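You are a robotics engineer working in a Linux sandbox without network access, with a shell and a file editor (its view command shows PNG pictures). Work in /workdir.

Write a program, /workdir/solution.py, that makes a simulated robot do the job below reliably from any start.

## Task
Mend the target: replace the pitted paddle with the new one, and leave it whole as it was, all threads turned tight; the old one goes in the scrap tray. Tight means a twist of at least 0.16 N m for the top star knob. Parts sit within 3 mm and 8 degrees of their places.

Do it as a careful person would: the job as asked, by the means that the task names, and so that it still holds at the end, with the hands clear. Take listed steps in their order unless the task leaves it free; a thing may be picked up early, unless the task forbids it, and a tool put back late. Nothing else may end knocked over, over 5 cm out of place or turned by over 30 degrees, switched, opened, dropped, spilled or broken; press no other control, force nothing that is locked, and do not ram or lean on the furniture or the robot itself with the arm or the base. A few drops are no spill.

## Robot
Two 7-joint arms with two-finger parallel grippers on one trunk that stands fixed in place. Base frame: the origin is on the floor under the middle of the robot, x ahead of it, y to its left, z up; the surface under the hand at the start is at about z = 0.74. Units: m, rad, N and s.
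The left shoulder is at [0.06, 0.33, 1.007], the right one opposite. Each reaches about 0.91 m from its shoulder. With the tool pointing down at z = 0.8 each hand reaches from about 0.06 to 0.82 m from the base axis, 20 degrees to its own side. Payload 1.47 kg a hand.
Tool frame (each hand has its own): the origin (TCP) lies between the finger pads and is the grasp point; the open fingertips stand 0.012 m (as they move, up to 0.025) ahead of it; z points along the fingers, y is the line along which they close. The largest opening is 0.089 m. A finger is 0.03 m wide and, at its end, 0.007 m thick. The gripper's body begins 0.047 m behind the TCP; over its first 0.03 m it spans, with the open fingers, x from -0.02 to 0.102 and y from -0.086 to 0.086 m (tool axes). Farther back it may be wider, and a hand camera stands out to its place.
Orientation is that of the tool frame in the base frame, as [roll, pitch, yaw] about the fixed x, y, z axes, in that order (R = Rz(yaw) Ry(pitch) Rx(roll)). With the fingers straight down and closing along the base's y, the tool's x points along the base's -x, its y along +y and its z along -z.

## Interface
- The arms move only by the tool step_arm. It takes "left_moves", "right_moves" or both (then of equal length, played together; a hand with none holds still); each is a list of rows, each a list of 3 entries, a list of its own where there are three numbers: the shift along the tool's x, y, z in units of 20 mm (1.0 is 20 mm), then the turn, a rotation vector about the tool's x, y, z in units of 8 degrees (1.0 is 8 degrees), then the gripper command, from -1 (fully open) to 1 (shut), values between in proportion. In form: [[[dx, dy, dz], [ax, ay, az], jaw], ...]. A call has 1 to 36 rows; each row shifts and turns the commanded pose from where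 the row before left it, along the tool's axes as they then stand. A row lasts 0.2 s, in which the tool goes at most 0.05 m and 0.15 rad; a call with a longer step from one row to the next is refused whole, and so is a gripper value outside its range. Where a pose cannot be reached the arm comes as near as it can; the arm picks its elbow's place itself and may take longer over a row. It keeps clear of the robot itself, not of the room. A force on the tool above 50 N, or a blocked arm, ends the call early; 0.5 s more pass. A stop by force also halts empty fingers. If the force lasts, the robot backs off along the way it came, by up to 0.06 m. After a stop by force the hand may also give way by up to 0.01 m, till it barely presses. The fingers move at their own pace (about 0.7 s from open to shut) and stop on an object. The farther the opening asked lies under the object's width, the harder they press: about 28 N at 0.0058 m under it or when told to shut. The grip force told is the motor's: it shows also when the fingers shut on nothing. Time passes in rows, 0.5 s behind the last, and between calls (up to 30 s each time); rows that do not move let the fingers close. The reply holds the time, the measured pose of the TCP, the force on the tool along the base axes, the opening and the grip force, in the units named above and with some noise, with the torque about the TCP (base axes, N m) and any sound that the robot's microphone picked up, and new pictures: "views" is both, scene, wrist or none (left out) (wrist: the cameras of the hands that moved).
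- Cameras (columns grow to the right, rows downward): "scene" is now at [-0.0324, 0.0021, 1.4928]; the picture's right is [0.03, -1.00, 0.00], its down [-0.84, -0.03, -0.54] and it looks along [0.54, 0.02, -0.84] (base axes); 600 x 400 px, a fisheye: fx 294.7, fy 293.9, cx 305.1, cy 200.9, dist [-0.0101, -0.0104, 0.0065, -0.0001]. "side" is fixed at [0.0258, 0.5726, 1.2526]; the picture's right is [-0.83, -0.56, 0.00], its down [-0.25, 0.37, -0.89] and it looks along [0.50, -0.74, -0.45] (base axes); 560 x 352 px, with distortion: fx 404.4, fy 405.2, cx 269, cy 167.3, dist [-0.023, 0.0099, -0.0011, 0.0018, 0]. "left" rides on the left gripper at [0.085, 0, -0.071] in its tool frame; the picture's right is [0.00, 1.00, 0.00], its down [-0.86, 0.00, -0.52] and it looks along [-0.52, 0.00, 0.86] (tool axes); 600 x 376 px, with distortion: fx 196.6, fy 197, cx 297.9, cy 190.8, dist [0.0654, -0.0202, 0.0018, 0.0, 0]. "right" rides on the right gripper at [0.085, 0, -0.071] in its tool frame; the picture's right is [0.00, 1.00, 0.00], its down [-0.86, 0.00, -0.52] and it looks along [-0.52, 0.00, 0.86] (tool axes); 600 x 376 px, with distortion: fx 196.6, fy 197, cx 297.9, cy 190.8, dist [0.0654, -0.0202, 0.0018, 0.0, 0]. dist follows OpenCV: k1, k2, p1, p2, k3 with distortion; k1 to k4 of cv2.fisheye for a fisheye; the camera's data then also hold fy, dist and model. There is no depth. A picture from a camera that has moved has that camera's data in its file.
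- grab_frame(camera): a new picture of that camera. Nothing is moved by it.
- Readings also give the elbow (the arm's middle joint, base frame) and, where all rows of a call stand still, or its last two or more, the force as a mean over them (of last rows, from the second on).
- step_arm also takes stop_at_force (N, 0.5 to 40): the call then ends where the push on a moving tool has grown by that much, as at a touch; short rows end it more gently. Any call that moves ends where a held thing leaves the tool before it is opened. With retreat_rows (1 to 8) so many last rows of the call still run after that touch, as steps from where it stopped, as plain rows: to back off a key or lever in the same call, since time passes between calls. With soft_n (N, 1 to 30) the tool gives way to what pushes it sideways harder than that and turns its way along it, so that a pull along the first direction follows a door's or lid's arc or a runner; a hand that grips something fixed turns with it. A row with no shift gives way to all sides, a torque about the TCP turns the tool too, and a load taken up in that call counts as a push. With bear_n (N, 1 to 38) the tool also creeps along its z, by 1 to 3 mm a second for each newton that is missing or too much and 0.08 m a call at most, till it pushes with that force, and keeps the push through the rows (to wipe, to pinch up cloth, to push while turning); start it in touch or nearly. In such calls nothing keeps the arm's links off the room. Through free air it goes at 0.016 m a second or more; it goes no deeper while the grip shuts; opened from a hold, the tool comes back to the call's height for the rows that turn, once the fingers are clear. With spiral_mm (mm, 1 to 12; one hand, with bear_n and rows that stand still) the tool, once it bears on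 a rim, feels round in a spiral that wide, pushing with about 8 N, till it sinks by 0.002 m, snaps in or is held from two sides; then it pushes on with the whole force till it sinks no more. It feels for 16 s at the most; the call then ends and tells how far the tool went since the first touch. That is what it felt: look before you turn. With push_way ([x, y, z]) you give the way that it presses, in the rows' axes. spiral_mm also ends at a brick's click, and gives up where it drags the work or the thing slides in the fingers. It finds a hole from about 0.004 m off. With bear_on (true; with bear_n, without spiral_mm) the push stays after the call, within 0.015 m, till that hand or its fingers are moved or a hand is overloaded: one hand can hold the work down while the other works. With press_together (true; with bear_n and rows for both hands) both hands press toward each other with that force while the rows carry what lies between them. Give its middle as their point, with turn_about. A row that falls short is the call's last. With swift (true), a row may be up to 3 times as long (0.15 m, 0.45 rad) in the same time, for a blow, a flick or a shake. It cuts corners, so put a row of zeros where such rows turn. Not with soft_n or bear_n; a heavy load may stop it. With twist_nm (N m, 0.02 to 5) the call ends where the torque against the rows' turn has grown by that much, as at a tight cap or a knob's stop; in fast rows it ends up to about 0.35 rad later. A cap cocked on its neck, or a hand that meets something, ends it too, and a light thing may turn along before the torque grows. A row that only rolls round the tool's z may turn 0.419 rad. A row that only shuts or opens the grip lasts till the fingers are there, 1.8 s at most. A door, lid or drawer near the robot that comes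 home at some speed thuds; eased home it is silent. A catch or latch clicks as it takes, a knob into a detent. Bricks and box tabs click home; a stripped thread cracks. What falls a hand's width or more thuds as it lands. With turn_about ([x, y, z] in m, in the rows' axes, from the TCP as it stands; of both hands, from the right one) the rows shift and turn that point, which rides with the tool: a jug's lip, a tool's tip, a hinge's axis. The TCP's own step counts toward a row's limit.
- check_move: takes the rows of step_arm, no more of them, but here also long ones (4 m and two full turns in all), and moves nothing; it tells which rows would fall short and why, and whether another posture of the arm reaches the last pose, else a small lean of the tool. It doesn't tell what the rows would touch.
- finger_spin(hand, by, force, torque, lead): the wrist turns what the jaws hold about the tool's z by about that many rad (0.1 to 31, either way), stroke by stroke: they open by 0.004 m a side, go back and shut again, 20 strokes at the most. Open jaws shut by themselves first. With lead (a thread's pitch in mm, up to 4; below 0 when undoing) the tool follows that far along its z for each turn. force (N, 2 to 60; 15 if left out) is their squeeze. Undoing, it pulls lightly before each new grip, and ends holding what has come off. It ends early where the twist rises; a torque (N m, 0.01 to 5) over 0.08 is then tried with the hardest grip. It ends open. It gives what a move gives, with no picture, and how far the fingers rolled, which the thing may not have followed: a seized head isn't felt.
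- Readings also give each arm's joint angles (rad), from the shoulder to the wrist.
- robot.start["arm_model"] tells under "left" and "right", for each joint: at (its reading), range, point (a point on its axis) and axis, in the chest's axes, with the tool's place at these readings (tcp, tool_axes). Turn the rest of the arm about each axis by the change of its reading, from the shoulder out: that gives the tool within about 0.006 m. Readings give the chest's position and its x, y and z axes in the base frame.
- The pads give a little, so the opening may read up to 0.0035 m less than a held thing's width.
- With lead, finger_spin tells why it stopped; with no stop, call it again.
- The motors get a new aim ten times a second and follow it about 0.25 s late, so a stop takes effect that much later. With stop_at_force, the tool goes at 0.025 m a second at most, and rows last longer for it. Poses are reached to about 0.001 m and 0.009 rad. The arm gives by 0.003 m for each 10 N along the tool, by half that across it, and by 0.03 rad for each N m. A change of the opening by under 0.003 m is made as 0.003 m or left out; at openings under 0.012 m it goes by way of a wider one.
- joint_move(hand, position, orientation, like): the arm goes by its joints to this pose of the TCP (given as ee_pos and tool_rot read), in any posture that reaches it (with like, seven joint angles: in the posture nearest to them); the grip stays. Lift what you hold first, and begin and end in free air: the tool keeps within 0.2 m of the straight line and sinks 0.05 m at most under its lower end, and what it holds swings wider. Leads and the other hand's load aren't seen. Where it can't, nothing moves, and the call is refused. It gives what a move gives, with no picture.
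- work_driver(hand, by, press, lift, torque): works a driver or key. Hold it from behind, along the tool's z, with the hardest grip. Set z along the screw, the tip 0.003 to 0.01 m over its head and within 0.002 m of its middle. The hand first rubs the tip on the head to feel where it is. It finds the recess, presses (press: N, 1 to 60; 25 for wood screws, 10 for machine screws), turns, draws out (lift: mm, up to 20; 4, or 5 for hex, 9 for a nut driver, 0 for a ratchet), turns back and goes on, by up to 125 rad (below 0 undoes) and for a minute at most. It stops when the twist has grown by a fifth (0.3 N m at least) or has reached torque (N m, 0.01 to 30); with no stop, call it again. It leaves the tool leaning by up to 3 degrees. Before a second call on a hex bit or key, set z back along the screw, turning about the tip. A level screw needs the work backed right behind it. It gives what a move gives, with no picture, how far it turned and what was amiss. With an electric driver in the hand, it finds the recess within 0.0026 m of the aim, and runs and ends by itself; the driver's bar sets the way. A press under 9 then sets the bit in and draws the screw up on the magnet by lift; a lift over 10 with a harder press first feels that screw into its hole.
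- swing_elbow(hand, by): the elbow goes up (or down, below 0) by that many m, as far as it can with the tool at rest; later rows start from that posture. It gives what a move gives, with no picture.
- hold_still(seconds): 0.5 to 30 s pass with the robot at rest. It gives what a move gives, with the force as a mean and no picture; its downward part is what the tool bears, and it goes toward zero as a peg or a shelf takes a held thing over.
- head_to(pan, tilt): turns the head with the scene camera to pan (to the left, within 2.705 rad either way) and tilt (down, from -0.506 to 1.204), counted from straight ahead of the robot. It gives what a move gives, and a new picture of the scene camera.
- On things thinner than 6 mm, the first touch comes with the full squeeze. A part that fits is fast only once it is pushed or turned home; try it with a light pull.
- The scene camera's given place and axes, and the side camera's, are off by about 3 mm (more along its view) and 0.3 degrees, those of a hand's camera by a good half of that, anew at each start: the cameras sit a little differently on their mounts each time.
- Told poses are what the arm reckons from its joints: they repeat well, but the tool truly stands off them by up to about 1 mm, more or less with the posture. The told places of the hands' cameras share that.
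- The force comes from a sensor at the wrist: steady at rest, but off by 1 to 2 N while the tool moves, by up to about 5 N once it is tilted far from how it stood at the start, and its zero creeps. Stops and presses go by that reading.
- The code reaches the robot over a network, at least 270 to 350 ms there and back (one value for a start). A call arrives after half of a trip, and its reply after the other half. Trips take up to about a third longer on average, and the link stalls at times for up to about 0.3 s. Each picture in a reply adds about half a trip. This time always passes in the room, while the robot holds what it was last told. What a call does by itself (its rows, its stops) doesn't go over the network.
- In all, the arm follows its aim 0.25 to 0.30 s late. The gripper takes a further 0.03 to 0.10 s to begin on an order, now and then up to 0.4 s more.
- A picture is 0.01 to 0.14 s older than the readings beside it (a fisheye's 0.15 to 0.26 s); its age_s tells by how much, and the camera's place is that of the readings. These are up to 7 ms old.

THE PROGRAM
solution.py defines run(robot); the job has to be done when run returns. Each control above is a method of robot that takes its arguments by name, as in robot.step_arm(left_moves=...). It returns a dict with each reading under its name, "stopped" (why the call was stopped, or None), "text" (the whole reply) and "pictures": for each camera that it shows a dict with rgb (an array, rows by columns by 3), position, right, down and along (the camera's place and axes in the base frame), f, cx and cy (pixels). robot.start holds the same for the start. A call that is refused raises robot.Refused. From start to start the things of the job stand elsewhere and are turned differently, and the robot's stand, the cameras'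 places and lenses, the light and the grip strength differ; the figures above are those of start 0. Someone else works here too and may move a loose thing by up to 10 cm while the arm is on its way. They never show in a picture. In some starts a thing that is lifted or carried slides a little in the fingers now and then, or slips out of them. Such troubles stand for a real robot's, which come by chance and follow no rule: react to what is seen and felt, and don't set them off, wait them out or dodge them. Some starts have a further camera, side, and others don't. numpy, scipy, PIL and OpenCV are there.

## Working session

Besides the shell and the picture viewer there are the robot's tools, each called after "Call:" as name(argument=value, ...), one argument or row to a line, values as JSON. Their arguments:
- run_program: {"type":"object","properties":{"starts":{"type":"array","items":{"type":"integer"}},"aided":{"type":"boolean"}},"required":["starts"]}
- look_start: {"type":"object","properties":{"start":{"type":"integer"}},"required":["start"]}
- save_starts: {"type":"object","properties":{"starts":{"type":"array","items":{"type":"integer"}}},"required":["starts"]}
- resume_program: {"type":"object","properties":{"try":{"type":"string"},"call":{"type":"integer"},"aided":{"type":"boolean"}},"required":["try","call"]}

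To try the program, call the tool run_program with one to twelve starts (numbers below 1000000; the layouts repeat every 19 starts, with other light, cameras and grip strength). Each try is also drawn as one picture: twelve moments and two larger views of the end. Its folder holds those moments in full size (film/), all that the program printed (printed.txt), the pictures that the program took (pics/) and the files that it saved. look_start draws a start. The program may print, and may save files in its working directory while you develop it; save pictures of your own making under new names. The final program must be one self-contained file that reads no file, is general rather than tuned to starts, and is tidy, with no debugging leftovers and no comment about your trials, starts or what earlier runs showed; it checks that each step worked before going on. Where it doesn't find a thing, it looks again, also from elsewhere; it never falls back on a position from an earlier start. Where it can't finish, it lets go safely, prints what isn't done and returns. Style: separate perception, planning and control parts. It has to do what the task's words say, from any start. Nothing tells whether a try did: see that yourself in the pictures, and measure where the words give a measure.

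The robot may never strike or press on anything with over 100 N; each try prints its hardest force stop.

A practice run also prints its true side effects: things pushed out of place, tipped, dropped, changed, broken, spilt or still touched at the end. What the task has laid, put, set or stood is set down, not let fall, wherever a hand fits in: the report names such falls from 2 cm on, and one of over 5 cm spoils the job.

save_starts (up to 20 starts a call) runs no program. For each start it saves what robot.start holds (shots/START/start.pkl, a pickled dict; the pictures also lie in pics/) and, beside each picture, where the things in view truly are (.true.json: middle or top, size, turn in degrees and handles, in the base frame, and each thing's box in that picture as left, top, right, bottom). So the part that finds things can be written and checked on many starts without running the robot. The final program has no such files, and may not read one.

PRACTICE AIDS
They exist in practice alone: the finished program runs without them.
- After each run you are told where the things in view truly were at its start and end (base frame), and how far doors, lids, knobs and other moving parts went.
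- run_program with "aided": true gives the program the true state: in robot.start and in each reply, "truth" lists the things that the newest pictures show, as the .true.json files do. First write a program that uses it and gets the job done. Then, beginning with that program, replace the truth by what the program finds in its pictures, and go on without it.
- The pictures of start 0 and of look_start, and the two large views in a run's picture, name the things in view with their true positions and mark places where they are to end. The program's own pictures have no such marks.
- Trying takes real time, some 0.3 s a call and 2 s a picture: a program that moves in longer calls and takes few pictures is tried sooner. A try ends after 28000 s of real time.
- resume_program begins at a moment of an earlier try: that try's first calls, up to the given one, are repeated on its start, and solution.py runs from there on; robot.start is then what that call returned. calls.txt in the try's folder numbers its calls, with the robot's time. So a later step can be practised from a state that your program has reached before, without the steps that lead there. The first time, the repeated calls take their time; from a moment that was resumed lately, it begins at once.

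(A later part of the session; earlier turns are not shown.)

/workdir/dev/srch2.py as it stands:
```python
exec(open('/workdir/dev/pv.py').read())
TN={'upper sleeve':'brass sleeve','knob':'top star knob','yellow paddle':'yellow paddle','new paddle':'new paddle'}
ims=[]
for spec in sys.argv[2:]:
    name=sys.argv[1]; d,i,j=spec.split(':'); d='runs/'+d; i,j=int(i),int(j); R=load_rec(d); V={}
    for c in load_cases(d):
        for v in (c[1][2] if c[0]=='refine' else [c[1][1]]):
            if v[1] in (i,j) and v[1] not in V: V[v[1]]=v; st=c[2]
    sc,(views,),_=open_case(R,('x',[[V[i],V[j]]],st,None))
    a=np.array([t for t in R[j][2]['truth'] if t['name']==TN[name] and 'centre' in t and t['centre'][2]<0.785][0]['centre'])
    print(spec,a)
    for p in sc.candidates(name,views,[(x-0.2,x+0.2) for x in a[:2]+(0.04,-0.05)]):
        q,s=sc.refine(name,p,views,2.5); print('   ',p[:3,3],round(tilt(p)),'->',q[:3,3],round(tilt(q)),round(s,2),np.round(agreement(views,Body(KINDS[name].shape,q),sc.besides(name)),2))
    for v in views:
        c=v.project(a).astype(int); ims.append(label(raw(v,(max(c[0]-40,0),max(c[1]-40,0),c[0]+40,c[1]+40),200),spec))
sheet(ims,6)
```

```bash
cd /workdir; cat src/45_scene.py src/50_planning.py
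```

```text
# ============================================================================
# Perception: what is believed about the scene
# ============================================================================

FURNITURE = ("stand", "block", "tray")
BELIEVED = 0.55


class Scene:
    """Where the things are, which parts are on the post, and where the table is bare."""

    def __init__(self):
        self.things, self.stack = {}, list(AS_FOUND)
        self.mount = np.eye(4)
        self.plan, self.bare, self.backdrop = None, None, None

    def pose(self, name):
        return self.things[name].pose

    def besides(self, *names):
        return [body for name, body in self.things.items() if name not in names]

    def seat(self, name):
        return self.pose("stand") @ SEATS[name]

    def post(self, height):
        """The point on the post's axis at a height over the table."""
        return carry(self.pose("stand"), (0, 0, height))

    def on_axis(self, pose):
        return np.linalg.norm(pose[:2, 3] - self.post(0)[:2]) < 0.005

    def riders(self, stand):
        """The parts on the post, as they would be with the stand at that pose."""
        if "stand" not in self.things:
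            return {part: Body(KINDS[part].shape, stand @ SEATS[part]) for part in self.stack}
        moved = stand @ inv(self.pose("stand"))
        return {part: Body(KINDS[part].shape, moved @ self.pose(part)) for part in self.stack}

    def put(self, name, pose):
        """Records a thing's pose; what is on the post goes with the stand."""
        if name == "stand":
            self.things.update(self.riders(pose))
        elif name not in FURNITURE:
            if KINDS[name].reversible and tilt(pose) > 90:
                pose = pose @ turn(X, 180)
            self.stack = [part for part in self.stack if part != name]
            if self.on_axis(pose) and 0.04 < pose[2, 3] - TABLE < POST_TOP + KNOB_HALF and tilt(pose) < 15:
                self.stack.append(name)
        self.things[name] = Body(KINDS[name].shape, pose)

    def around(self, name, pose):
        """The other things, as they would stand if this one were at that pose."""
        if name != "stand":
            return self.besides(name)
        return self.besides(name, *self.stack) + list(self.riders(pose).values())

    def refine(self, name, pose, views, reach=1.0):
        """A pose fitted to the views from a first guess, and how well it agrees with them."""
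        if name in FURNITURE:
            spread = (4 * reach, 4 * reach, 0.2, 0.05, 0.05, 4 * reach)
        elif self.on_axis(pose):
            pose = level(*self.post(pose[2, 3] - TABLE), heading(pose))
            spread = (0.7, 0.7, 2 * reach, 2, 2, 5 * reach)
        else:
            spread = np.array([3, 3, 2, 3, 3, 5]) * reach
        spans = (8, 6, 4, 3, 2, 1.5, 1.5) if reach > 1 else (4, 3, 2, 1.5, 1.5)
        results = []
        for phase in (0, 20, 40) if name == "knob" else (0,):
            guess = Guess(KINDS[name].shape, pose @ turn(Z, phase), spread)
            fit(views, [guess], self.around(name, pose), spans)
            results.append((guess.pose, self.support(name, guess.pose, views, expected=reach <= 1)))
        return max(results, key=lambda result: result[1])

    def support(self, name, pose, views, expected):
        """From 0 to 1, how well the views bear out a thing at a pose, by its outline and its colour.

        Glare can hide the colour, so a good outline is enough where the thing is expected."""
        kind, others = KINDS[name], self.around(name, pose)
        body = Body(kind.shape, pose)
        share = agreement(views, body, others)[0]
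        if name != "knob":
            share *= max(ramp(colour_match(views, body, kind.mark, others), 0.1, 0.45), 0.68 * expected)
        if name in FURNITURE or self.on_axis(pose):
            return share
        buried, afloat = self.height(body.place[None]) < 0.0045, self.height(carry(pose, kind.shape.corners)) > 0.004
        return 0.0 if buried else 0.8 * share if afloat else share

    def height(self, points):
        """The least distance of some points from the table and from what stands on it."""
        solids = [self.things[name] for name in FURNITURE if name in self.things]
        return np.min([points[:, 2] - TABLE] + [solid.distance(points) for solid in solids])

    def confirm(self, name, views):
        """Whether the views show a thing near where it is believed to be; if so, its pose is brought up to date."""
        for reach in (1.0, 2.5):
            pose, share = self.refine(name, self.pose(name), views, reach)
            if share > BELIEVED + 0.05 * (reach > 1):
                self.put(name, pose)
                return True
        return False

    def has_left(self, name, view):
        """Whether a view shows clearly that a thing is no longer where it was."""
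        _, length = agreement([view], self.things[name], self.besides(name))
        return length > 60 and self.refine(name, self.pose(name), [view])[1] < 0.45

    def candidates(self, name, views, area=WORK_AREA):
        """Poses at which the views' colours suggest the thing to be."""
        kind, riders = KINDS[name], self.stack if name == "stand" else []
        marks = [Body(kind.mark, np.eye(4))]
        marks += [Body(KINDS[part].mark, SEATS[part]) for part in riders if KINDS[part].mark.tints[0] in HUES]
        bases = [base for base in FURNITURE if KINDS[base].mark.tints[0] != kind.mark.tints[0]]
        plan = Plan(views, self.besides(name, *bases, *riders), area)
        if name in FURNITURE or is_paddle(name):
            return plan.search(marks, kind.rests, kind.period, 6)
        return [pose for rest in kind.rests for pose in plan.search(marks, [rest], kind.period, 4)]

    def choose(self, name, poses, views):
        """Takes the pose that fits the views best, if it fits well."""
        pose, share = self.best_of(name, poses, views)
        if share <= BELIEVED + 0.1:
            return False
        if name == "stand":
            pose = max((pose, pose @ turn(Z, 180)), key=lambda stand: self.riders_seen(stand, views))
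        else:
            pose, _ = max((pose, share), self.best_of(name, self.lookalikes(name, pose), views), key=lambda r: r[1])
        self.put(name, pose)
        return True

    def best_of(self, name, poses, views):
        return max((self.refine(name, pose, views, 2.5) for pose in poses), key=lambda r: r[1], default=(None, 0.0))

    def lookalikes(self, name, pose):
        """Other poses in the same place that are easily taken for this one."""
        kind = KINDS[name]
        if name in FURNITURE:
            return [pose @ turn(Z, 90 if name == "tray" else 180)]
        if is_paddle(name) or self.on_axis(pose):
            return []
        return [level(*pose[:2, 3], pose[2, 3] - rest[2, 3], yaw) @ rest for rest in kind.rests
                for yaw in (range(0, kind.period, 30) if 45 < tilt(rest) < 135 else (0,))]

    def update_block(self, place, views):
        """Brings the peg block up to date, unless it is known to stand well away from a place."""
        if "block" in self.things and (self.things["block"].distance(place[None])[0] > 0.05 or self.confirm("block", views)):
            return
        self.choose("block", self.candidates("block", views), views)

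    def riders_seen(self, stand, views):
        """How well the views bear out the paddles on a stand at that pose; this tells its front from its back."""
        riders = self.riders(stand)
        guesses = [Guess(body.shape, body.pose, (1, 1, 1, 1, 2, 3)) for name, body in riders.items() if is_paddle(name)]
        fit(views, guesses, spans=(3, 2))
        return sum(agreement(views, guess, [g for g in guesses if g is not guess])[0] for guess in guesses)

    def calibrate(self, views):
        """Fits the stand and its parts together with the camera's place on the hand, from views all round them."""
        stand = Guess(KINDS["stand"].shape, self.pose("stand"), (5, 5, 0.3, 0.05, 0.05, 3))
        parts = {name: Guess(KINDS[name].shape, self.pose(name), (4, 4, 1, 1, 2, 4)) for name in self.stack}
        mount = Guess(None, self.mount, (1.5, 1.5, 2, 0.2, 0.2, 0.2))
        fit(views, [stand, *parts.values()], self.besides("stand", *parts), (8, 6, 4, 3, 2, 1.5, 1.5), mount)
        if agreement(views, stand, parts.values())[0] < 0.8:
            return False
        self.mount = mount.pose
        self.put("stand", stand.pose)
        for name, part in parts.items():
            self.put(name, part.pose)
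        return True

    def grip_on(self, name, view, tool, grip):
        """A held part's pose in the tool's frame, fitted from how it lay there before; None if it isn't seen there."""
        results = []
        for pitch, sunk in ((0, 0), (0, 0.004), (10, 0), (-10, 0), (20, 0.003), (-20, 0.003)):
            start = tool @ shift(*grip[:3, 3] + sunk * Z) @ turn(Y, pitch) @ shift(*-grip[:3, 3]) @ grip
            for phase in (0, 20, 40) if name == "knob" else (0,):
                guess = Guess(KINDS[name].shape, start @ turn(Z, phase), (2, 0.6, 3, 0.5, 3, 3), tool)
                fit([view], [guess], self.besides(name), (5, 4, 3, 2, 1.5, 1.5))
                share = agreement([view], guess, self.besides(name))[0]
                results.append((share - 0.003 * abs(pitch) - 10 * sunk, inv(tool) @ guess.pose))
            share, best = max(results, key=lambda result: result[0])
            if share > 0.75:
                break
        return best if share > 0.45 else None

    def map_table(self, views):
        """Finds the bare table: what has its colour and joins up with the part in front of the target."""
        self.plan = plan = Plan(views, self.besides("block", "tray"))
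        plain = plan.layers("table", [TABLE])[TABLE] > 0.45
        known = plan.depth(plan.footprint(self.besides())) > -0.015
        behind = plan.grid[..., 0] > self.post(0)[0]
        patches, _ = ndimage.label(plan.depth(plain | known) > 0.012)
        self.bare = plain & (plan.depth(np.isin(patches, patches[~behind]) & (patches > 0)) > -0.018)
        self.backdrop = Backdrop(plan, behind & ~self.bare & ~known)

    def mark_clutter(self, view, held):
        """Strikes from the bare table what one more view shows to be covered."""
        pixels = view.project(self.plan.at(TABLE))
        covered = view.clear_of(self.besides("block", "tray") + [held]) * (1 - view.likeness("table"))
        self.bare &= ~ndimage.binary_opening(sample(covered, pixels) > 0.7, iterations=2)


# ============================================================================
# Planning: grasps, and places to put things
# ============================================================================

SHOULDER = np.array([0.06, -0.33])
REACH, NEAR_EDGE = 0.70, 0.34
TRAVEL = TABLE + POST_TOP + 0.073
ROOM, LOW_CARRY, FIRM_DEPTH = 0.024, 0.055, 0.01
LEAN_BACK, LEAN_AHEAD = 30, 50
OPENINGS = (0.018, 0), (0.009, 1.5)


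def pointing_down(place, yaw):
    return level(*place, yaw) @ DOWN


def bearing(place):
    """The compass direction of a place from the right shoulder."""
    return np.degrees(np.arctan2(*(np.asarray(place)[:2] - SHOULDER)[::-1]))


def tool_yaw(tool):
    return heading(tool @ turn(Z, 90)) - 90


def wrist_yaw(tool):
    """The tool's yaw, counted so that it lies within the turn that the right wrist can make at that place."""
    middle = bearing(tool[:3, 3]) - 175
    return middle + wrap(tool_yaw(tool) - middle)


def within_reach(place):
    """The nearest place that the right hand reaches with ease."""
    out = np.array([max(place[0], 0.22), place[1]]) - SHOULDER
    return np.r_[SHOULDER + unit(out) * np.clip(np.linalg.norm(out), 0.22, REACH - 0.04), place[2]]


def clearance(tool, opening, obstacles, table=True):
    """The least distance of the hand from the obstacles and the table."""
    points, hand = carry(tool, hand_skin(round(opening, 3))), Body(hand_shape(round(opening, 3)), tool)
    distances = [points[:, 2].min() - TABLE] * table + [body.distance(points).min() for body in obstacles]
    peaks = [body.peak for body in obstacles if body.shape]
    return min(distances + hand.distance(np.reshape(peaks, (-1, 3))).tolist(), default=np.inf)


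def clutter_under(scene, tool, opening):
    """How much of the hand would come low over things that have no model, from 0 to 1."""
    points = carry(tool, hand_skin(round(opening, 3)))
    points = points[points[:, 2] < TABLE + 0.11]
    unknown = ~scene.bare[scene.plan.cells(points)]
    for body in scene.things.values():
        unknown &= body.distance(points * (1, 1, 0) + (0, 0, TABLE + 0.005)) > 0.015
    weights = np.where(points[:, 2] < TABLE + 0.022, 10.0, 1.0)
    return unknown @ weights / max(weights.sum(), 1.0)


class Grasp:
    """The tool's pose in a part's frame, the part's width there, the opening to come with, and the pads' overlap."""

    def __init__(self, local, girth, opening, depth, cost):
        self.local, self.girth, self.opening, self.depth, self.cost = local, girth, opening, depth, cost

    def likeness(self, other):
        """From 0 to 1, how nearly the fingers come down in the same places."""
        distance, angle = gap(self.local, other.local)
        return np.exp(-(distance + abs(self.opening - other.opening) / 2) / 0.004 - min(angle, 180 - angle) / 15)


def grasp_family(frame, half, girth, turns, offsets):
    """Grasps from the top of a frame in the part: at several turns, offsets along the pads, depths and openings."""
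    depths = ((half + 0.003, 0), (0.011, 1.5), (0.0078, 4), (0.005, 6))
    for (yaw, cost), offset, (depth, shallow), (spare, tight) in itertools.product(turns, offsets, depths, OPENINGS):
        local = frame @ turn(Z, yaw) @ shift(offset, 0, half - depth + tip_reach(girth)) @ DOWN
        yield Grasp(local, girth, girth + spare, depth, cost + 300 * abs(offset) + shallow + tight)


def righting_grasps(kind, pose):
    """Grasps of a fallen round part, with the hand leaning back so that it can raise the part by leaning ahead."""
    if tilt(pose) > 135:
        yaws, girth, offset = heading(pose) + 30 + np.arange(0, 360, 60), 0.9 * kind.girth, 0.006
    else:
        top = heading(pose @ turn(Y, -90))
        yaws, girth, offset = (top, top + 180) if kind.reversible else (top,), kind.girth, 0.002 * kind.reversible
    ground = max(TABLE, carry(pose, kind.shape.corners)[:, 2].min() - 0.0015)
    for yaw, lean, (spare, tight) in itertools.product(yaws, (LEAN_BACK, LEAN_BACK / 2, 0), OPENINGS):
        height = ground + 0.0015 + 0.015 * np.sin(np.radians(lean))
        tips = level(*pose[:2, 3], height, yaw) @ shift(-offset) @ turn(Y, lean) @ turn(Z, 180) @ DOWN
        cost = tight + 0.2 * (LEAN_BACK - lean)
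        yield Grasp(inv(pose) @ tips @ shift(z=-tip_reach(girth)), girth, girth + spare, FIRM_DEPTH, cost)


def grasps_for(name, pose, on_post):
    kind = KINDS[name]
    if not is_paddle(name) and tilt(pose) > 45:
        return righting_grasps(kind, pose)
    offsets = (0.0,) if on_post or name == "knob" else (0.0, -0.004, 0.004, -0.008, 0.008)
    if not is_paddle(name):
        return grasp_family(np.eye(4), kind.half, kind.girth, [(yaw, 0) for yaw in range(0, 360, 15)], offsets)
    if tilt(pose) < 45:
        askew = (0,) if on_post else (0, -10, 10, -20, 20)
        turns = [(side + yaw, cost + 0.08 * abs(yaw)) for side, cost in ((180, 0), (0, 2)) for yaw in askew]
        return grasp_family(np.eye(4), kind.half, kind.girth, turns, offsets)
    frame = turn(X, -90 if pose[2, 1] > 0 else 90)
    return grasp_family(frame, HUB_RADIUS, 2 * HUB_HALF, [(180, 0), (0, 1)], offsets)


def grip_frame(scene, name):
    """A part's pose as grasps take it: on the post it is upright on the axis, and a round part stands level."""
    pose = scene.pose(name)
    if name in scene.stack:
        return level(*scene.post(pose[2, 3] - TABLE), heading(pose))
    if not is_paddle(name) and tilt(pose) < 20:
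        return level(*pose[:3, 3], heading(pose))
    return pose


def choose_grasp(scene, name, yaw, clutter, failed):
    """The best grasp that the hand has room for, unlike those that failed, or None; yaw is the hand's turn so far."""
    pose, obstacles = grip_frame(scene, name), scene.besides(name)
    unmodelled = [] if name in scene.stack else [scene.backdrop, *clutter]
    grasps = list(grasps_for(name, pose, name in scene.stack))
    for grasp in grasps:
        grasp.cost += abs(wrist_yaw(pose @ grasp.local) - yaw) / 400 + sum(6 * grasp.likeness(other) for other in failed)
    best, least = None, np.inf
    for grasp in sorted(grasps, key=lambda g: g.cost):
        if grasp.cost >= least:
            break
        tool = pose @ grasp.local
        rises = (0.0,) if tilt(tool) > 168 else np.arange(0.0, 0.16, 0.02)
        room = min(clearance(shift(z=rise) @ tool, grasp.opening, obstacles) - 0.05 * rise for rise in rises)
        cost = grasp.cost + 1500 * max(0.0035 - room, 0) + 20 * clutter_under(scene, tool, grasp.opening)
        cost += 1500 * max(0.002 - clearance(tool, grasp.opening, unmodelled, table=False), 0)
        if room > 0.0008 and cost < least:
            best, least = grasp, cost
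    return best


def elbow_room(scene, name):
    """For each cell of the table, the distance to the nearest thing other than the named one."""
    return scene.plan.depth(scene.bare & ~scene.plan.footprint(scene.besides(name)))


def extent(name):
    """Points along a part that need room round them."""
    return [(x, 0, 0) for x in ((0, DISC_AT / 2, DISC_AT + 0.01) if is_paddle(name) else (0,))]


def needs_righting(name, grip):
    """Whether a round part is held otherwise than from its top."""
    return not is_paddle(name) and tilt(grip) < 150


def resting(name, grip):
    """The pose on the table that suits a held part: one that rights it, else one that keeps the hand most upright."""
    kind = KINDS[name]
    if needs_righting(name, grip):
        tool = turn(Y, -LEAN_AHEAD) @ turn(Z, 180) @ DOWN
        pose = tool @ grip
        lowest = min(carry(pose, kind.shape.corners)[:, 2].min(), carry(tool, hand_skin(kind.girth))[:, 2].min())
        return shift(*-pose[:2, 3], TABLE - lowest) @ pose
    rests = kind.rests[:2] if is_paddle(name) else kind.rests[:1]
    flips = (0, 180) if kind.reversible else (0,)
    return max((rest @ turn(X, flip) for rest in rests for flip in flips), key=lambda pose: tilt(pose @ inv(grip)))


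def choose_spot(scene, name, grip, opening, yaw):
    """A free place near the stand to set a held part down: the part's pose there, or None."""
    room, rest = elbow_room(scene, name), resting(name, grip)
    places = scene.plan.grid[::4, ::4].reshape(-1, 2)
    out = np.linalg.norm(places - SHOULDER, axis=1)
    places = places[(room[scene.plan.cells(places)] > ROOM) & (out > 0.24) & (out < REACH - 0.03)]
    options = []
    for turned in range(0, 360, 30):
        pose = turn(Z, turned) @ rest
        free = np.min([room[scene.plan.cells(places + spot[:2])] for spot in carry(pose, extent(name))], 0)
        from_post = places - scene.post(0)[:2]
        cost = np.linalg.norm(from_post, axis=1) - 6 * np.minimum(free, 0.05)
        cost += 0.7 * np.maximum(from_post[:, 0], 0) + 2 * np.maximum(NEAR_EDGE - places[:, 0], 0)
        cost += abs(wrist_yaw(shift(*scene.post(0)) @ pose @ inv(grip)) - yaw) / 3000
        if needs_righting(name, grip):
            cost += 0.5 * np.abs(unit(places - SHOULDER) @ (pose @ inv(grip))[:2, 2] - 0.2)
        options += [(cost[i], shift(*places[i]) @ pose) for i in np.flatnonzero(free > ROOM)]
    for _, pose in sorted(options, key=lambda option: option[0]):
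        tool = pose @ inv(grip)
        if (clearance(tool, opening, [scene.backdrop, *scene.besides(name)], table=False) > 0.015
                and clutter_under(scene, tool, opening) < 0.15):
            return pose
    return None


def short_carry(scene, name, tool, opening):
    """The shortest shift, made low over the table, that gives a gripped part room all round; or None."""
    room, points = elbow_room(scene, name), carry(scene.pose(name), extent(name))
    obstacles = [scene.backdrop, *scene.besides(name)]
    for step in sorted(np.mgrid[-0.2:0.2:0.01, -0.2:0.2:0.01, 0:1].reshape(3, -1).T, key=np.linalg.norm):
        if room[scene.plan.cells(points + step)].min() > ROOM + 0.01 and all(
                clearance(shift(*share * step + LOW_CARRY * Z) @ tool, opening, obstacles) > 0.005
                for share in np.linspace(0, 1, 6)):
            return shift(*step)
    return None


def spot_is_free(scene, name, pose):
    return elbow_room(scene, name)[scene.plan.cells(carry(pose, extent(name)))].min() > ROOM - 0.006


def spot_in_tray(scene, name, grip):
    """A pose in the middle of the tray, turned so that the hand need not reach far."""
    middle = scene.things["tray"].place
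    pose = level(*middle[:2], TRAY_FLOOR, bearing(middle)) @ resting(name, grip)
    return shift(*-pose[:2, :3] @ KINDS[name].shape.middle) @ pose
```

```bash
cd /workdir; cat src/60_control.py; sed -n 1,260p src/70_job.py
```

```text
# ============================================================================
# Control: one arm
# ============================================================================

class Setback(Exception):
    """A step went wrong in a way that another attempt may mend."""


class Arm:
    """Moves one hand. The aim is the pose last commanded, from which the next rows start."""

    STRIDE, SWING, ROLL = 0.045, 8.2, 23.5
    UNITS = np.array([0.02] * 3 + [8.0] * 3)
    GRAIN = np.array([0.0001] * 3 + [0.01] * 3)

    def __init__(self, robot, side):
        self.robot, self.side = robot, side
        self.read(robot.start)
        self.aim, self.opening, self.strayed = self.pose, OPEN, False
        self.lens = inv(self.pose) @ camera_pose(robot.start["pictures"][side])

    def read(self, reply):
        self.pose = shift(*reply[self.side + "_ee_pos"])
        self.pose[:3, :3] = Rotation.from_euler("xyz", reply[self.side + "_tool_rot"]).as_matrix()
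        self.width = reply[self.side + "_grip_width"]
        self.force = np.array(reply[self.side + "_contact_force"])
        self.torque = reply[self.side + "_ft_torque"][2]
        self.wrist = np.degrees(reply[self.side + "_joint angles"][6])
        self.stopped = reply.get("stopped") or ""

    @property
    def place(self):
        return self.pose[:3, 3]

    @property
    def body(self):
        return Body(hand_shape(round(self.width, 3)), self.pose)

    @property
    def yaw(self):
        """The right tool's yaw, counted through the turn that its wrist has made."""
        rough = bearing(self.place) - 175 - self.wrist
        return rough + wrap(tool_yaw(self.aim) - rough)

    def follow(self, poses, openings=None, **options):
        """Goes through the poses, one row each; tells whether the arm stopped short.

        The robot takes a row to the nearest grain, so what is left over is carried into the next row."""
        openings = openings or [self.opening] * len(poses)
        for first in range(0, len(poses), 36):
            start, end, rows = self.aim, self.aim, []
            for pose, opening in zip(poses[first:first + 36], openings[first:]):
                step = np.round(untwist(inv(end) @ pose) / self.GRAIN) * self.GRAIN
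                end = end @ twist(step)
                rows.append((step / self.UNITS).reshape(2, 3).tolist() + [float(np.clip(1 - 2 * opening / OPEN, -1, 1))])
            self.read(self.robot.step_arm(**{self.side + "_moves": rows}, **options))
            self.aim, self.opening = end, opening
            if "row's line" in self.stopped:
                way = self.aim[:3, 3] - start[:3, 3]
                self.aim = blend(start, self.aim, (self.place - start[:3, 3]) @ way / max(way @ way, 1e-12))
            elif self.stopped or "spiral_mm" in options:
                self.aim = self.pose
            elif "bear_n" in options:
                self.aim = shift(z=self.place[2] - self.aim[2, 3] - 0.0003 * options["bear_n"]) @ self.aim
            if "left the tool" in self.stopped:
                raise Setback("the part slipped out of the fingers")
            if self.stopped:
                return True
        return False

    def line(self, start, end, stride=STRIDE):
        distance, angle = gap(start, end)
        count = max(int(np.ceil(max(distance / stride, angle / self.SWING))), 1)
        return [blend(start, end, (i + 1) / count) for i in range(count)]

    def run(self, poses, openings=None):
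        """Goes through the poses in free air, and makes up for a small miss."""
        stopped = self.follow(poses, openings)
        if not stopped and 0.0035 < gap(self.pose, poses[-1])[0] < 0.015:
            self.aim = self.pose
            stopped = self.follow(self.line(self.aim, poses[-1]))
        if stopped or gap(self.pose, poses[-1])[0] > 0.006 or gap(self.pose, poses[-1])[1] > 3:
            self.aim, self.strayed = self.pose, True
            raise Setback(f"the {self.side} arm did not get where it was sent")

    def move(self, target, stride=STRIDE):
        self.run(self.line(self.aim, target, stride))

    def travel(self, target, opening=None):
        """Rises above everything, then crosses to the target, turning the way that the wrist allows."""
        start = shift(z=max(TRAVEL - self.aim[2, 3], 0)) @ self.aim
        poses = self.line(self.aim, start) + [start] if gap(start, self.aim)[0] > 0.003 else []
        rising = len(poses)
        first, last = self.yaw, wrist_yaw(target)
        leans = spun(start, -first), spun(target, -last)
        distance, angle = gap(*leans)
        count = max(int(np.ceil(max(distance / self.STRIDE, (angle + abs(last - first)) / self.SWING))), 1)
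        for share in np.arange(1, count + 1) / count:
            poses.append(spun(blend(*leans, share), first + share * (last - first)))
        self.run(poses, [self.opening] * rising + [self.opening if opening is None else opening] * count)

    def feel(self, target, force, stride=0.005):
        """Goes slowly toward the target; tells whether it met something on the way."""
        return self.follow(self.line(self.aim, target, stride), stop_at_force=force)

    def rise(self, height, forces):
        """Feels its way straight up to a height, pulling with each force in turn; tells whether it came free."""
        target = shift(z=height - self.aim[2, 3]) @ self.aim
        return any(not self.feel(target, force) for force in forces)

    def trimmed(self, target):
        """A target moved sideways by as much as the hand now falls short of its aim."""
        return shift(*self.aim[:2, 3] - self.place[:2]) @ target

    def grip(self, opening):
        self.follow([self.aim], [opening])

    def holds(self, girth):
        return girth - 0.005 < self.width < girth + 0.004

    @property
    def pinches(self):
        """Whether the shut fingers have a paddle's disc between them."""
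        return PLATE_HALF < self.width < 4 * PLATE_HALF

    def seek_hole(self, force, millimetres):
        """Bears down, feels round for the way on, and pushes as far as it goes."""
        self.follow([self.aim] * 5, bear_n=force, spiral_mm=millimetres, push_way=(self.aim[:3, :3].T @ -Z).tolist())

    @staticmethod
    def arc(start, degrees, step, lead=0.0):
        """Poses that turn on the spot about the vertical, sinking by lead in each clockwise turn."""
        angles = np.linspace(0, degrees, max(int(np.ceil(abs(degrees) / step)), 1) + 1)[1:]
        return [shift(z=lead * angle / 360) @ spun(start, angle) for angle in angles]

    def reposture(self, target, like):
        """Goes by the joints, in the posture nearest to the given one."""
        orientation, self.strayed = Rotation.from_matrix(target[:3, :3]).as_euler("xyz"), False
        self.read(self.robot.joint_move(hand=self.side, position=target[:3, 3].tolist(),
                                        orientation=orientation.tolist(), like=like))
        self.aim = target if gap(self.pose, target)[0] < 0.003 else self.pose

    def picture(self):
        """A picture from the hand's camera, whose place also tells where the hand has come to rest."""
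        picture = self.robot.grab_frame(camera=self.side)["pictures"][self.side]
        self.pose = camera_pose(picture) @ inv(self.lens)
        return picture


# ============================================================================
# The job
# ============================================================================

SURVEY_HEIGHT = 1.10
SURVEY_POSES = (0.32, -0.36, -15), (0.33, 0.0, 0), (0.54, -0.06, 180), (0.55, -0.42, 180)
RIGHT_REST = pointing_down((0.32, -0.36, SURVEY_HEIGHT), -15)
RIGHT_POSTURE = [1.1, -0.6, -0.4, 2.0, -0.3, 1.7, -2.4]
LEFT_POSTURE = [0.8, -0.3, -0.2, 1.8, 0.0, 1.6, -2.5]
LEFT_REST = pointing_down((0.38, 0.48, 1.12), 0)
MEETING = level(0.45, -0.03, 1.02, 90)
DISC_UPRIGHT = MEETING @ shift(DISC_AT + 0.017) @ turn(Y, -90)
DISC_FLAT = DISC_UPRIGHT @ turn(Z, 90)
STROKE, BRISK, GENTLE, TIGHT = 280.0, 12.0, 6.0, 0.255
GIVE = 0.00012
ATTEMPTS = 8


class Job:
    def __init__(self, robot):
        self.robot = robot
        self.right, self.left = Arm(robot, "right"), Arm(robot, "left")
        self.scene = Scene()
        self.held, self.grip, self.grasp, self.passed = None, None, None, None
        self.mislaid, self.doubted, self.failed_grasps = set(), set(), []
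        self.knob_tight, self.leeway = True, np.zeros(3)

    def steps(self):
        return [("find the target and the new paddle", self.prepare),
                ("unscrew the knob", lambda: self.take_off("knob")),
                ("take off the yellow paddle", lambda: self.take_off("yellow paddle")),
                ("take off the sleeve", lambda: self.take_off("upper sleeve")),
                ("put the pitted paddle in the scrap tray", lambda: self.scrap("pitted paddle")),
                ("put on the new paddle", lambda: self.put_on("new paddle")),
                ("put back the sleeve", lambda: self.put_on("upper sleeve")),
                ("put back the yellow paddle", lambda: self.put_on("yellow paddle")),
                ("screw the knob on tight", self.screw_on),
                ("check the target", self.inspect)]

    def do(self):
        """Works through the steps; returns those that are not done."""
        steps = self.steps()
        while steps and self.attempt(*steps[0]):
            steps.pop(0)
        self.mislaid.clear()
        self.attempt("let go and draw back", self.withdraw)
        return [title for title, _ in steps]

    def attempt(self, title, step):
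        for _ in range(ATTEMPTS):
            try:
                self.recover()
                for name in KINDS:
                    if name in self.mislaid:
                        self.locate(name)
                step()
                return True
            except (Setback, self.robot.Refused) as trouble:
                print(f"Trying to {title}: {trouble}")
        return False

    def recover(self):
        """Gives up a part that has left the hand or is caught, and brings the hand up with care."""
        right = self.right
        if self.passed:
            self.empty_left()
        self.send_left_home()
        if self.held:
            self.scene.put(self.held, right.pose @ self.grip)
            if not right.holds(self.grasp.girth) or self.held == "knob" and "knob" in self.scene.stack:
                self.abandon()
        if right.place[2] < TRAVEL - 0.01:
            if self.grasp and not self.held:
                right.grip(self.grasp.opening)
            if not right.rise(TRAVEL, (6, 9)):
                if self.held:
                    self.abandon()
                raise Setback("the hand is caught")
        if right.strayed and right.rise(SURVEY_HEIGHT, (6,)):
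            right.reposture(RIGHT_REST, RIGHT_POSTURE)

    def abandon(self):
        self.mislaid.add(self.held)
        self.let_go()

    def withdraw(self):
        if self.held:
            self.park()
        self.right.travel(RIGHT_REST)

    # ---- Looking ----

    def view(self):
        view = View(self.right.picture(), self.scene.mount, self.right.body)
        if self.held:
            self.scene.put(self.held, self.right.pose @ self.grip)
        return view

    def view_from(self, place, yaw):
        place = within_reach(place)
        if self.scene.backdrop:
            place[2] = np.clip(self.scene.backdrop.height(place) + 0.12, place[2], SURVEY_HEIGHT)
        self.right.travel(pointing_down(place, yaw))
        return self.view()

    def survey(self, ahead=0.0):
        """Views of the whole table, from its near side and from its far side."""
        return [self.view_from((x + ahead, y, SURVEY_HEIGHT), yaw) for x, y, yaw in SURVEY_POSES]

    def circle_stand(self):
        place = (*self.scene.post(0)[:2], TRAVEL)
        yaws = [bearing(place) - turned for turned in (25, 125, 225)]
        return [self.view_from(place, yaw) for yaw in sorted(yaws, key=lambda yaw: abs(yaw - self.right.yaw))]

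    def look_near(self, name, middle, turned, also=()):
        """Searches round a place with two views from either side of it."""
        yaw = bearing(middle) - 20 - turned
        views = [self.view_from(carry(level(*middle[:2], TRAVEL, yaw), (0, side, 0)), yaw) for side in (-0.07, 0.07)]
        area = [(value - 0.2, value + 0.2) for value in middle[:2]]
        return self.scene.choose(name, [*also, *self.scene.candidates(name, views, area)], views)

    def locate(self, name):
        """Finds a thing anew: on the post or round its last place, and then all over the table."""
        scene = self.scene
        on_post = []
        if name in SEATS and name in scene.things:
            on_post = [level(*scene.seat(name)[:2, 3], height, heading(scene.pose(name)))
                       for height in (scene.seat(name)[2, 3], scene.post(POST_TOP + 0.01)[2])]
        if not any(self.look_near(name, middle, turned, on_post)
                   for turned, ahead in ((0, 0.0), (120, 0.06)) for middle in self.likely_places(name, ahead)):
            raise Setback(f"the {name} is not to be found")
        self.mislaid.discard(name)
        self.doubted.add(name)

    def likely_places(self, name, ahead):
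        """Where to look for a thing: at its last place and all over the table; a doubted place comes last."""
        last = [self.scene.things[name].middle] if name in self.scene.things else []
        if name not in self.doubted:
            yield from last
        for pose in self.scene.candidates(name, self.survey(ahead))[:3]:
            yield carry(pose, KINDS[name].shape.middle)
        if name in self.doubted:
            yield from last

    def watch(self):
        """A view in which the stand must still be in its place."""
        view = self.view()
        if self.scene.has_left("stand", view):
            self.mislaid.add("stand")
            raise Setback("the stand is not where it was")
        return view

    def confirm(self, name, views):
        if not self.scene.confirm(name, views):
            self.mislaid.add(name)
            raise Setback(f"the {name} is not where it was")

    def check_grip(self, view):
        """Measures how the held part lies in the fingers."""
        if not self.right.holds(self.grasp.girth):
            raise Setback(f"the {self.held} is not in the fingers")
        grip = self.scene.grip_on(self.held, view, self.right.pose, self.grip)
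        if grip is not None:
            self.grip = grip

    def prepare(self):
        scene = self.scene
        self.left.reposture(LEFT_REST, LEFT_POSTURE)
        self.right.reposture(RIGHT_REST, RIGHT_POSTURE)
        for ahead in (0.0, 0.06, 0.12):
            views = self.survey(ahead)
            if scene.choose("stand", scene.candidates("stand", views), views) and scene.calibrate(self.circle_stand()):
                break
        else:
            raise Setback("the target is not to be found")
        for view in views:
            view.pose = view.told @ scene.mount
        for name in ("tray", "new paddle", "block"):
            scene.choose(name, scene.candidates(name, views), views)
        scene.map_table(views)
        for name in ("tray", "new paddle"):
            if name not in scene.things:
                self.locate(name)

    # ---- Handling parts ----

    def planned_grasp(self, name, clutter=()):
        self.grasp = choose_grasp(self.scene, name, self.right.yaw, clutter, self.failed_grasps)
        if self.grasp is None:
            self.mislaid.add(name)
            raise Setback(f"there is no room to grip the {name}")
        return grip_frame(self.scene, name) @ self.grasp.local

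    def go_above(self, tool, opening=None):
        target = shift(z=max(TRAVEL - tool[2, 3], 0)) @ tool
        if opening not in (None, self.right.opening) or not np.allclose(target, self.right.aim, atol=1e-4):
            self.right.travel(target, opening)

    def close_on(self, name):
        """Looks at a part from above and from close by, and shuts the fingers on it."""
        scene = self.scene
        tool = self.planned_grasp(name)
        self.go_above(pointing_down(tool[:3, 3], tool_yaw(tool)), self.grasp.opening)
        views, clutter = [self.watch()], []
        if name in scene.stack:
            self.confirm("stand", views)
        self.confirm(name, views)
        if name not in scene.stack:
            self.hover(self.planned_grasp(name), 0.06)
            views.append(self.view())
            scene.update_block(scene.things[name].place, views)
            if name in self.doubted:
                scene.choose(name, [scene.pose(name)], views)
            self.confirm(name, views)
            clutter = [Clutter(views, scene.besides(), scene.things[name].place)]
        tool = self.planned_grasp(name, clutter)
        self.failed_grasps.append(self.grasp)
        self.hover(tool, 0.03 if name in scene.stack else 0.04)
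        if not self.reach_for(tool):
            self.mislaid.add(name)
            raise Setback(f"the fingers did not get hold of the {name}")
        self.held, self.grip, self.failed_grasps = name, inv(self.grasp.local), []
        self.doubted.discard(name)

    def reach_for(self, tool):
        """Feels the last of the way to a grasp and shuts the fingers; tells whether they have the part."""
        right = self.right
        if right.feel(right.trimmed(tool), 4) and np.linalg.norm(right.place - tool[:3, 3]) > 0.002:
            return False
        right.grip(0.0)
        return right.holds(self.grasp.girth)

    def hover(self, tool, distance):
        """Brings the open hand to a distance short of a grasp."""
        right, target = self.right, tool @ shift(z=-distance)
        if abs(wrist_yaw(target) - right.yaw) > 25 or np.linalg.norm((target - right.aim)[:2, 3]) > 0.03:
            self.go_above(target, self.grasp.opening)
        if abs(right.opening - self.grasp.opening) > 0.002:
            right.grip(self.grasp.opening)
        right.move(target, 0.03)

    def lift(self):
        """Draws the held part straight up, slowly till it is clear of what was round it."""
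        right, name = self.right, self.held
        on_post = name in self.scene.stack
        rise = self.scene.post(POST_TOP + 0.004 + KINDS[name].half)[2] - (right.aim @ self.grip)[2, 3] if on_post else 0.02
        if not right.rise(right.aim[2, 3] + max(rise, 0.004), (5, 9)):
            self.abandon()
            raise Setback(f"the {name} is caught")
        self.go_above(right.aim)
        self.scene.put(name, right.pose @ self.grip)
        if not right.holds(self.grasp.girth):
            raise Setback(f"the {name} did not come along")

    def grip_deeper(self):
        """Takes a part that the fingertips only just hold to a place close by with more room, and grips it anew."""
        right, name = self.right, self.held
        step = short_carry(self.scene, name, right.aim, self.grasp.opening)
```

```bash
cd /workdir; sed -n 260,600p src/70_job.py
```

```text
        step = short_carry(self.scene, name, right.aim, self.grasp.opening)
        if step is not None and not right.feel(shift(z=LOW_CARRY) @ right.aim, 5):
            self.lower(level(*(step @ right.aim @ self.grip)[:2, 3], 0, heading(right.aim @ self.grip)) @ resting(name, self.grip))
            self.close_on(name)

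    def pick(self, name):
        if self.held != name:
            self.close_on(name)
            if self.grasp.depth < FIRM_DEPTH and name not in self.scene.stack:
                self.grip_deeper()
            if name == "knob" and name in self.scene.stack:
                self.unscrew()
            self.lift()

    def let_go(self):
        name, self.held = self.held, None
        self.scene.put(name, self.right.pose @ self.grip)
        self.right.grip(self.grasp.opening)

    def leave(self, name, pose):
        """Opens the hand, draws it out along the fingers, and makes sure that the part has stayed at that pose."""
        right = self.right
        self.let_go()
        self.scene.put(name, pose)
        right.move(right.aim @ shift(z=-0.05), 0.02)
        if name in self.scene.stack:
            self.go_above(right.aim)
        self.confirm(name, [self.view()])
        self.go_above(right.aim)

    def set_down(self, pose):
        self.go_above(pose @ inv(self.grip))
        self.lower(pose)

    def lower(self, pose):
        right, name, tool = self.right, self.held, pose @ inv(self.grip)
        right.move(shift(z=LOW_CARRY) @ tool, 0.035)
        if not right.feel(shift(z=0.008) @ tool, 3):
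            right.feel(shift(z=-0.012) @ tool, 2, 0.002)
        if not right.stopped or right.place[2] > tool[2, 3] + 0.007:
            self.scene.bare[self.scene.plan.cells(carry(pose, extent(name)))] = False
            raise Setback(f"the {name} did not come down on a clear surface")
        self.leave(name, pose)

    def park(self):
        scene, name = self.scene, self.held
        for _ in range(4):
            pose = choose_spot(scene, name, self.grip, self.grasp.opening, self.right.yaw)
            if pose is None:
                break
            self.go_above(pose @ inv(self.grip))
            view = self.watch()
            self.check_grip(view)
            scene.mark_clutter(view, scene.things[name])
            if spot_is_free(scene, name, pose):
                return self.set_down(pose)
        scene.map_table(self.survey())
        raise Setback(f"there is no free place for the {name}")

    def take_off(self, name):
        if name in self.scene.stack or self.held == name:
            self.pick(name)
            self.park()

    def in_tray(self, name):
        corners = carry(inv(self.scene.pose("tray")) @ self.scene.pose(name), KINDS[name].shape.corners)
        return np.all(np.abs(corners[:, :2]) < TRAY_HALF) and corners[:, 2].min() < TRAY_FLOOR + 0.008

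    def scrap(self, name):
        scene = self.scene
        if self.held == name or not self.in_tray(name):
            self.pick(name)
            self.go_above(spot_in_tray(scene, name, self.grip) @ inv(self.grip))
            view = self.watch()
            self.check_grip(view)
            self.confirm("tray", [view])
            self.set_down(spot_in_tray(scene, name, self.grip))
            self.confirm("tray", [self.view()])
        if not self.in_tray(name):
            raise Setback(f"the {name} does not lie in the tray")

    def pass_to_left(self):
        """Gives a paddle that was picked up flat to the left hand, which takes its disc and rolls it upright."""
        right, left, name = self.right, self.left, self.held
        flat = max((MEETING @ turn(X, roll) for roll in (-90, 90)), key=lambda pose: tilt(pose @ inv(self.grip)))
        right.travel(flat @ inv(self.grip))
        self.check_grip(self.view())
        right.move(flat @ inv(self.grip))
        left.opening = 0.03
        left.move(DISC_FLAT @ shift(z=-0.07))
        if left.feel(DISC_FLAT, 4):
            raise Setback(f"the left hand met something on its way to the {name}")
        left.grip(0.0)
        if not left.pinches:
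            raise Setback(f"the left hand missed the {name}")
        self.let_go()
        self.passed = name
        right.move(right.aim @ shift(z=-0.065))
        left.move(DISC_UPRIGHT)
        self.scene.put(name, MEETING)

    def take_from_left(self):
        right, left, scene, name = self.right, self.left, self.scene, self.passed
        self.grasp = min(grasps_for(name, MEETING, True), key=lambda grasp: grasp.cost)
        for _ in range(3):
            right.travel(scene.pose(name) @ self.grasp.local @ shift(z=-0.06), self.grasp.opening)
            view = self.view()
            view.hands.append(left.body)
            if not scene.confirm(name, [view]):
                continue
            if self.reach_for(scene.pose(name) @ self.grasp.local):
                self.held, self.grip, self.passed = name, inv(self.grasp.local), None
                return self.send_left_home()
            right.grip(self.grasp.opening)
        raise Setback(f"the {name} cannot be taken from the left hand")

    def empty_left(self):
        """The left hand lowers what it holds onto a free place, and lets go."""
        left, name = self.left, self.passed
        self.right.move(shift(z=SURVEY_HEIGHT - self.right.aim[2, 3]) @ self.right.aim)
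        self.right.travel(RIGHT_REST)
        spot = choose_spot(self.scene, name, inv(self.grasp.local), 0.03, 0)
        if left.pinches and spot is not None:
            above = pointing_down((*carry(spot, (DISC_AT / 2, 0, 0))[:2], MEETING[2, 3]), heading(spot) % 180 - 90)
            left.move(above)
            left.feel(shift(z=TABLE + DISC_AT - above[2, 3]) @ above, 3)
            left.grip(0.03)
            left.move(above, 0.015)
            self.scene.put(name, spot)
        self.passed = None
        self.mislaid.add(name)

    def send_left_home(self):
        left = self.left
        if left.opening < OPEN and gap(left.aim, LEFT_REST)[0] > 0.01:
            left.grip(0.03)
            left.move(left.aim @ shift(z=-0.08))
            left.reposture(LEFT_REST, LEFT_POSTURE)

    # ---- Work at the post ----

    def bring_over_post(self, name):
        """Fetches a part and holds it over the post, upright; returns the pose in which it will sit."""
        scene = self.scene
        self.pick(name)
        if needs_righting(name, self.grip):
            self.park()
            self.mislaid.add(name)
            raise Setback(f"the {name} had fallen over and has to be picked up anew")
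        if is_paddle(name) and abs(self.grip[2, 2]) < 0.5:
            self.pass_to_left()
            self.take_from_left()
        for looked in (False, True):
            seat = scene.seat(name)
            if not is_paddle(name):
                seat = spun(seat, bearing(seat[:3, 3]) - 15 - tool_yaw(seat @ inv(self.grip)))
            if not looked:
                self.go_above(seat @ inv(self.grip))
                view = self.watch()
                self.check_grip(view)
                self.confirm("stand", [view])
        return seat

    def slide_on(self, seat, slack):
        """Lowers the held part onto the post as far as its seat, or as far as the post lets the palm come."""
        right, top = self.right, self.scene.post(POST_TOP)[2]
        seated = seat @ inv(self.grip)
        entry = top + KINDS[self.held].half - seat[2, 3]
        short = top - PALM + 0.003 + 0.021 * np.sin(np.radians(tilt(seated))) - seated[2, 3]
        right.move(shift(z=entry + 0.014) @ seated, 0.015)
        right.feel(right.trimmed(shift(z=entry + 0.004) @ seated), 3)
        for force in (4, 7, 10, None):
            right.feel(shift(z=seated[2, 3] + max(short, -0.005) - right.aim[2, 3]) @ right.aim, 3)
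            if right.place[2] < seated[2, 3] + max(short, 0) + slack:
                return
            if force:
                right.seek_hole(force, 4 if right.place[2] > seated[2, 3] + entry - 0.005 else 1.5)
        raise Setback(f"the {self.held} does not go down the post")

    def put_on(self, name):
        if self.held == name or name not in self.scene.stack:
            seat = self.bring_over_post(name)
            self.slide_on(seat, 0.003)
            self.watch()
            self.leave(name, seat)
        if name not in self.scene.stack:
            raise Setback(f"the {name} is not on the post")
        if is_paddle(name):
            self.true_up(name)

    def askew(self, name):
        return abs(wrap(heading(self.scene.pose(name)) - heading(self.scene.seat(name))))

    def true_up(self, name):
        """Swings a paddle on the post back into line, by closing the fingers on its disc where it belongs."""
        right, scene = self.right, self.scene
        if self.askew(name) < 3:
            return
        swing = np.clip(wrap(heading(scene.seat(name)) - heading(scene.pose(name))), -20, 20)
        line = level(*scene.seat(name)[:3, 3], heading(scene.pose(name)) + swing)
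        tool = line @ shift(DISC_AT, 0, tip_reach(0.0)) @ turn(Z, 180) @ DOWN
        self.go_above(tool, 0.07)
        if not right.feel(tool, 3):
            right.grip(0.013)
            right.grip(0.005)
            right.grip(0.02)
            scene.put(name, line)
        self.go_above(line @ turn(Z, 180) @ shift(z=0.03) @ DOWN)
        self.confirm(name, [self.view()])
        if self.askew(name) >= 3:
            raise Setback(f"the {name} is not in line yet")

    def regrip_knob(self, yaw):
        """Lets go of the knob, turns the hand to a yaw, and grips again on the post's axis."""
        right, axis = self.right, self.ease_axis()
        start = pointing_down((*axis[:2], right.aim[2, 3]), right.yaw)
        poses = [right.aim] + right.line(right.aim, start) + right.arc(start, yaw - right.yaw, right.ROLL)
        poses += poses[-1:] * 2
        right.run(poses, [self.grasp.girth + 0.012] * (len(poses) - 1) + [0.0])
        if not right.holds(self.grasp.girth):
            raise Setback("the knob is not between the fingers")
        self.ease_axis()

    def ease_axis(self):
        """The axis about which to turn the knob; it gives way to the sideways push that the hand feels."""
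        self.leeway = np.clip(self.leeway + GIVE * self.right.force * (1, 1, 0), -0.003, 0.003)
        return self.scene.post(0) + self.leeway

    def comes_off(self):
        """Tries the gripped knob with a light pull."""
        right, before, height = self.right, self.right.aim, self.right.place[2]
        for _ in range(1 + (right.force[2] > 1.5)):
            right.feel(shift(z=0.007) @ before, 3, 0.0015)
            if right.place[2] > height + 0.003:
                return True
        right.move(before)
        return False

    def unscrew(self):
        """Turns the knob stroke by stroke, till a light pull lifts it."""
        right = self.right
        last, turned = bearing(right.place) - 15, 0.0
        self.knob_tight = False
        while turned < 2 * THREAD_TURNS * 360:
            stroke = max(last - right.yaw, 0)
            seized = right.follow(right.arc(right.aim, stroke, BRISK, THREAD_PITCH),
                                  twist_nm=0.2 if turned > 90 else 0.5)
            turned += stroke
            if self.comes_off():
                return
            if seized:
                break
            self.regrip_knob(last - STROKE)
        raise Setback("the knob does not come off")

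    def screw_on(self):
        right, scene, name = self.right, self.scene, "knob"
        seat = self.bring_over_post(name)
        start = shift(z=scene.post(POST_TOP - THREAD_LEAD_IN + KNOB_HALF)[2] - seat[2, 3]) @ seat
        self.slide_on(start, 0.002)
        turned, hitches, full = 0.0, 0, THREAD_TURNS * 360
        while turned < 1.5 * full and hitches < 3 and not self.knob_tight:
            yaw, step = right.yaw, BRISK if 0 < turned < full - 180 - STROKE else GENTLE
            stopped = right.follow(right.arc(right.aim, -STROKE, step)[:36], bear_n=3, twist_nm=0.1)
            turned, hitches = turned + yaw - right.yaw, hitches + stopped
            self.regrip_knob(bearing(right.place) - 15)
            self.knob_tight = stopped and turned > 0.75 * full and self.tighten()
        if not self.knob_tight:
            raise Setback("the knob does not run down its thread")
        self.let_go()
        scene.put(name, scene.seat(name))
        self.go_above(right.aim)

    def tighten(self):
        """Turns the gripped knob on in small steps, till the twist is well over what counts as tight."""
        right = self.right
        right.follow([right.aim] * 8, [self.grasp.girth + 0.012] * 8)
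        unloaded = right.torque
        right.grip(0.0)
        for step in range(20):
            right.follow(right.arc(right.aim, -2.0, 2.0) * 4)
            if right.torque - unloaded > TIGHT:
                return True
            if step > 5 and right.torque - unloaded < 0.05:
                break
        return False

    def inspect(self):
        scene = self.scene
        if not scene.calibrate(self.circle_stand()):
            self.mislaid.add("stand")
            raise Setback("the stand is not where it was")
        for name in ("new paddle", "yellow paddle"):
            self.true_up(name)
        for name in AS_MENDED:
            if (name not in scene.stack or abs(scene.pose(name)[2, 3] - scene.seat(name)[2, 3]) > 0.003
                    or is_paddle(name) and self.askew(name) > 8):
                raise Setback(f"the {name} is not in its place")


def run(robot):
    undone = Job(robot).do()
    if undone:
        print("Not done: " + "; ".join(undone))
```

```bash
cd /workdir; OMP_NUM_THREADS=1 timeout 500 python3 dev/srch2.py 'yellow paddle' 024_start2:157:159 024_start22:86:93 024_start27:94:101
```

```text
024_start2:157:159 [ 0.337 -0.147  0.759]
    [ 0.336 -0.085  0.754] 7 -> [ 0.336 -0.091  0.754] 5 0.66 [  0.66 131.5 ]
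    [ 0.336 -0.22   0.754] 7 -> [ 0.336 -0.225  0.752] 4 0.66 [ 0.66 93.25]
    [ 0.351 -0.235  0.754] 7 -> [ 0.338 -0.236  0.752] 3 0.64 [ 0.64 85.25]
    [ 0.324 -0.235  0.766] 7 -> [ 0.336 -0.24   0.765] 4 0.61 [ 0.61 77.5 ]
    [ 0.36  -0.088  0.766] 7 -> [ 0.338 -0.083  0.763] 5 0.52 [  0.52 136.5 ]
    [ 0.297 -0.229  0.754] 7 -> [ 0.302 -0.238  0.753] 8 0.01 [ 0.14 69.5 ]
024_start22:86:93 [ 0.317 -0.107  0.759]
    [ 0.352 -0.042  0.754] 7 -> [ 0.352 -0.044  0.755] 15 0.37 [  0.37 136.  ]
    [ 0.283 -0.168  0.754] 7 -> [ 0.279 -0.173  0.752] 1 0.72 [ 0.72 61.  ]
    [ 0.37  -0.063  0.754] 7 -> [ 0.36  -0.045  0.75 ] 3 0.19 [  0.27 131.75]
    [ 0.325 -0.042  0.754] 7 -> [ 0.34  -0.045  0.755] 12 0.19 [  0.19 130.  ]
    [ 0.301 -0.192  0.754] 7 -> [ 0.272 -0.184  0.755] 10 0.88 [ 0.88 42.  ]
    [ 0.253 -0.165  0.754] 7 -> [ 0.27  -0.186  0.754] 10 0.87 [ 0.87 38.  ]
024_start27:94:101 [ 0.614 -0.137  0.759]
    [ 0.619 -0.096  0.762] 90 -> [ 0.612 -0.097  0.759] 64 0.69 [  0.69 122.25]
    [ 0.55  -0.159  0.75 ] 90 -> [ 0.545 -0.158  0.752] 90 0.19 [  0.19 126.5 ]
    [ 0.598 -0.222  0.75 ] 90 -> [ 0.599 -0.224  0.75 ] 116 0.23 [  0.23 126.5 ]
    [ 0.556 -0.138  0.75 ] 90 -> [ 0.549 -0.141  0.752] 88 0.17 [  0.17 127.75]
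    [ 0.703 -0.108  0.766] 7 -> [ 0.701 -0.107  0.767] 7 0.11 [ 0.21 79.  ]
    [ 0.712 -0.132  0.766] 7 -> [ 0.705 -0.132  0.764] 9 0.08 [ 0.14 82.75]
(200, 1200, 3)
```

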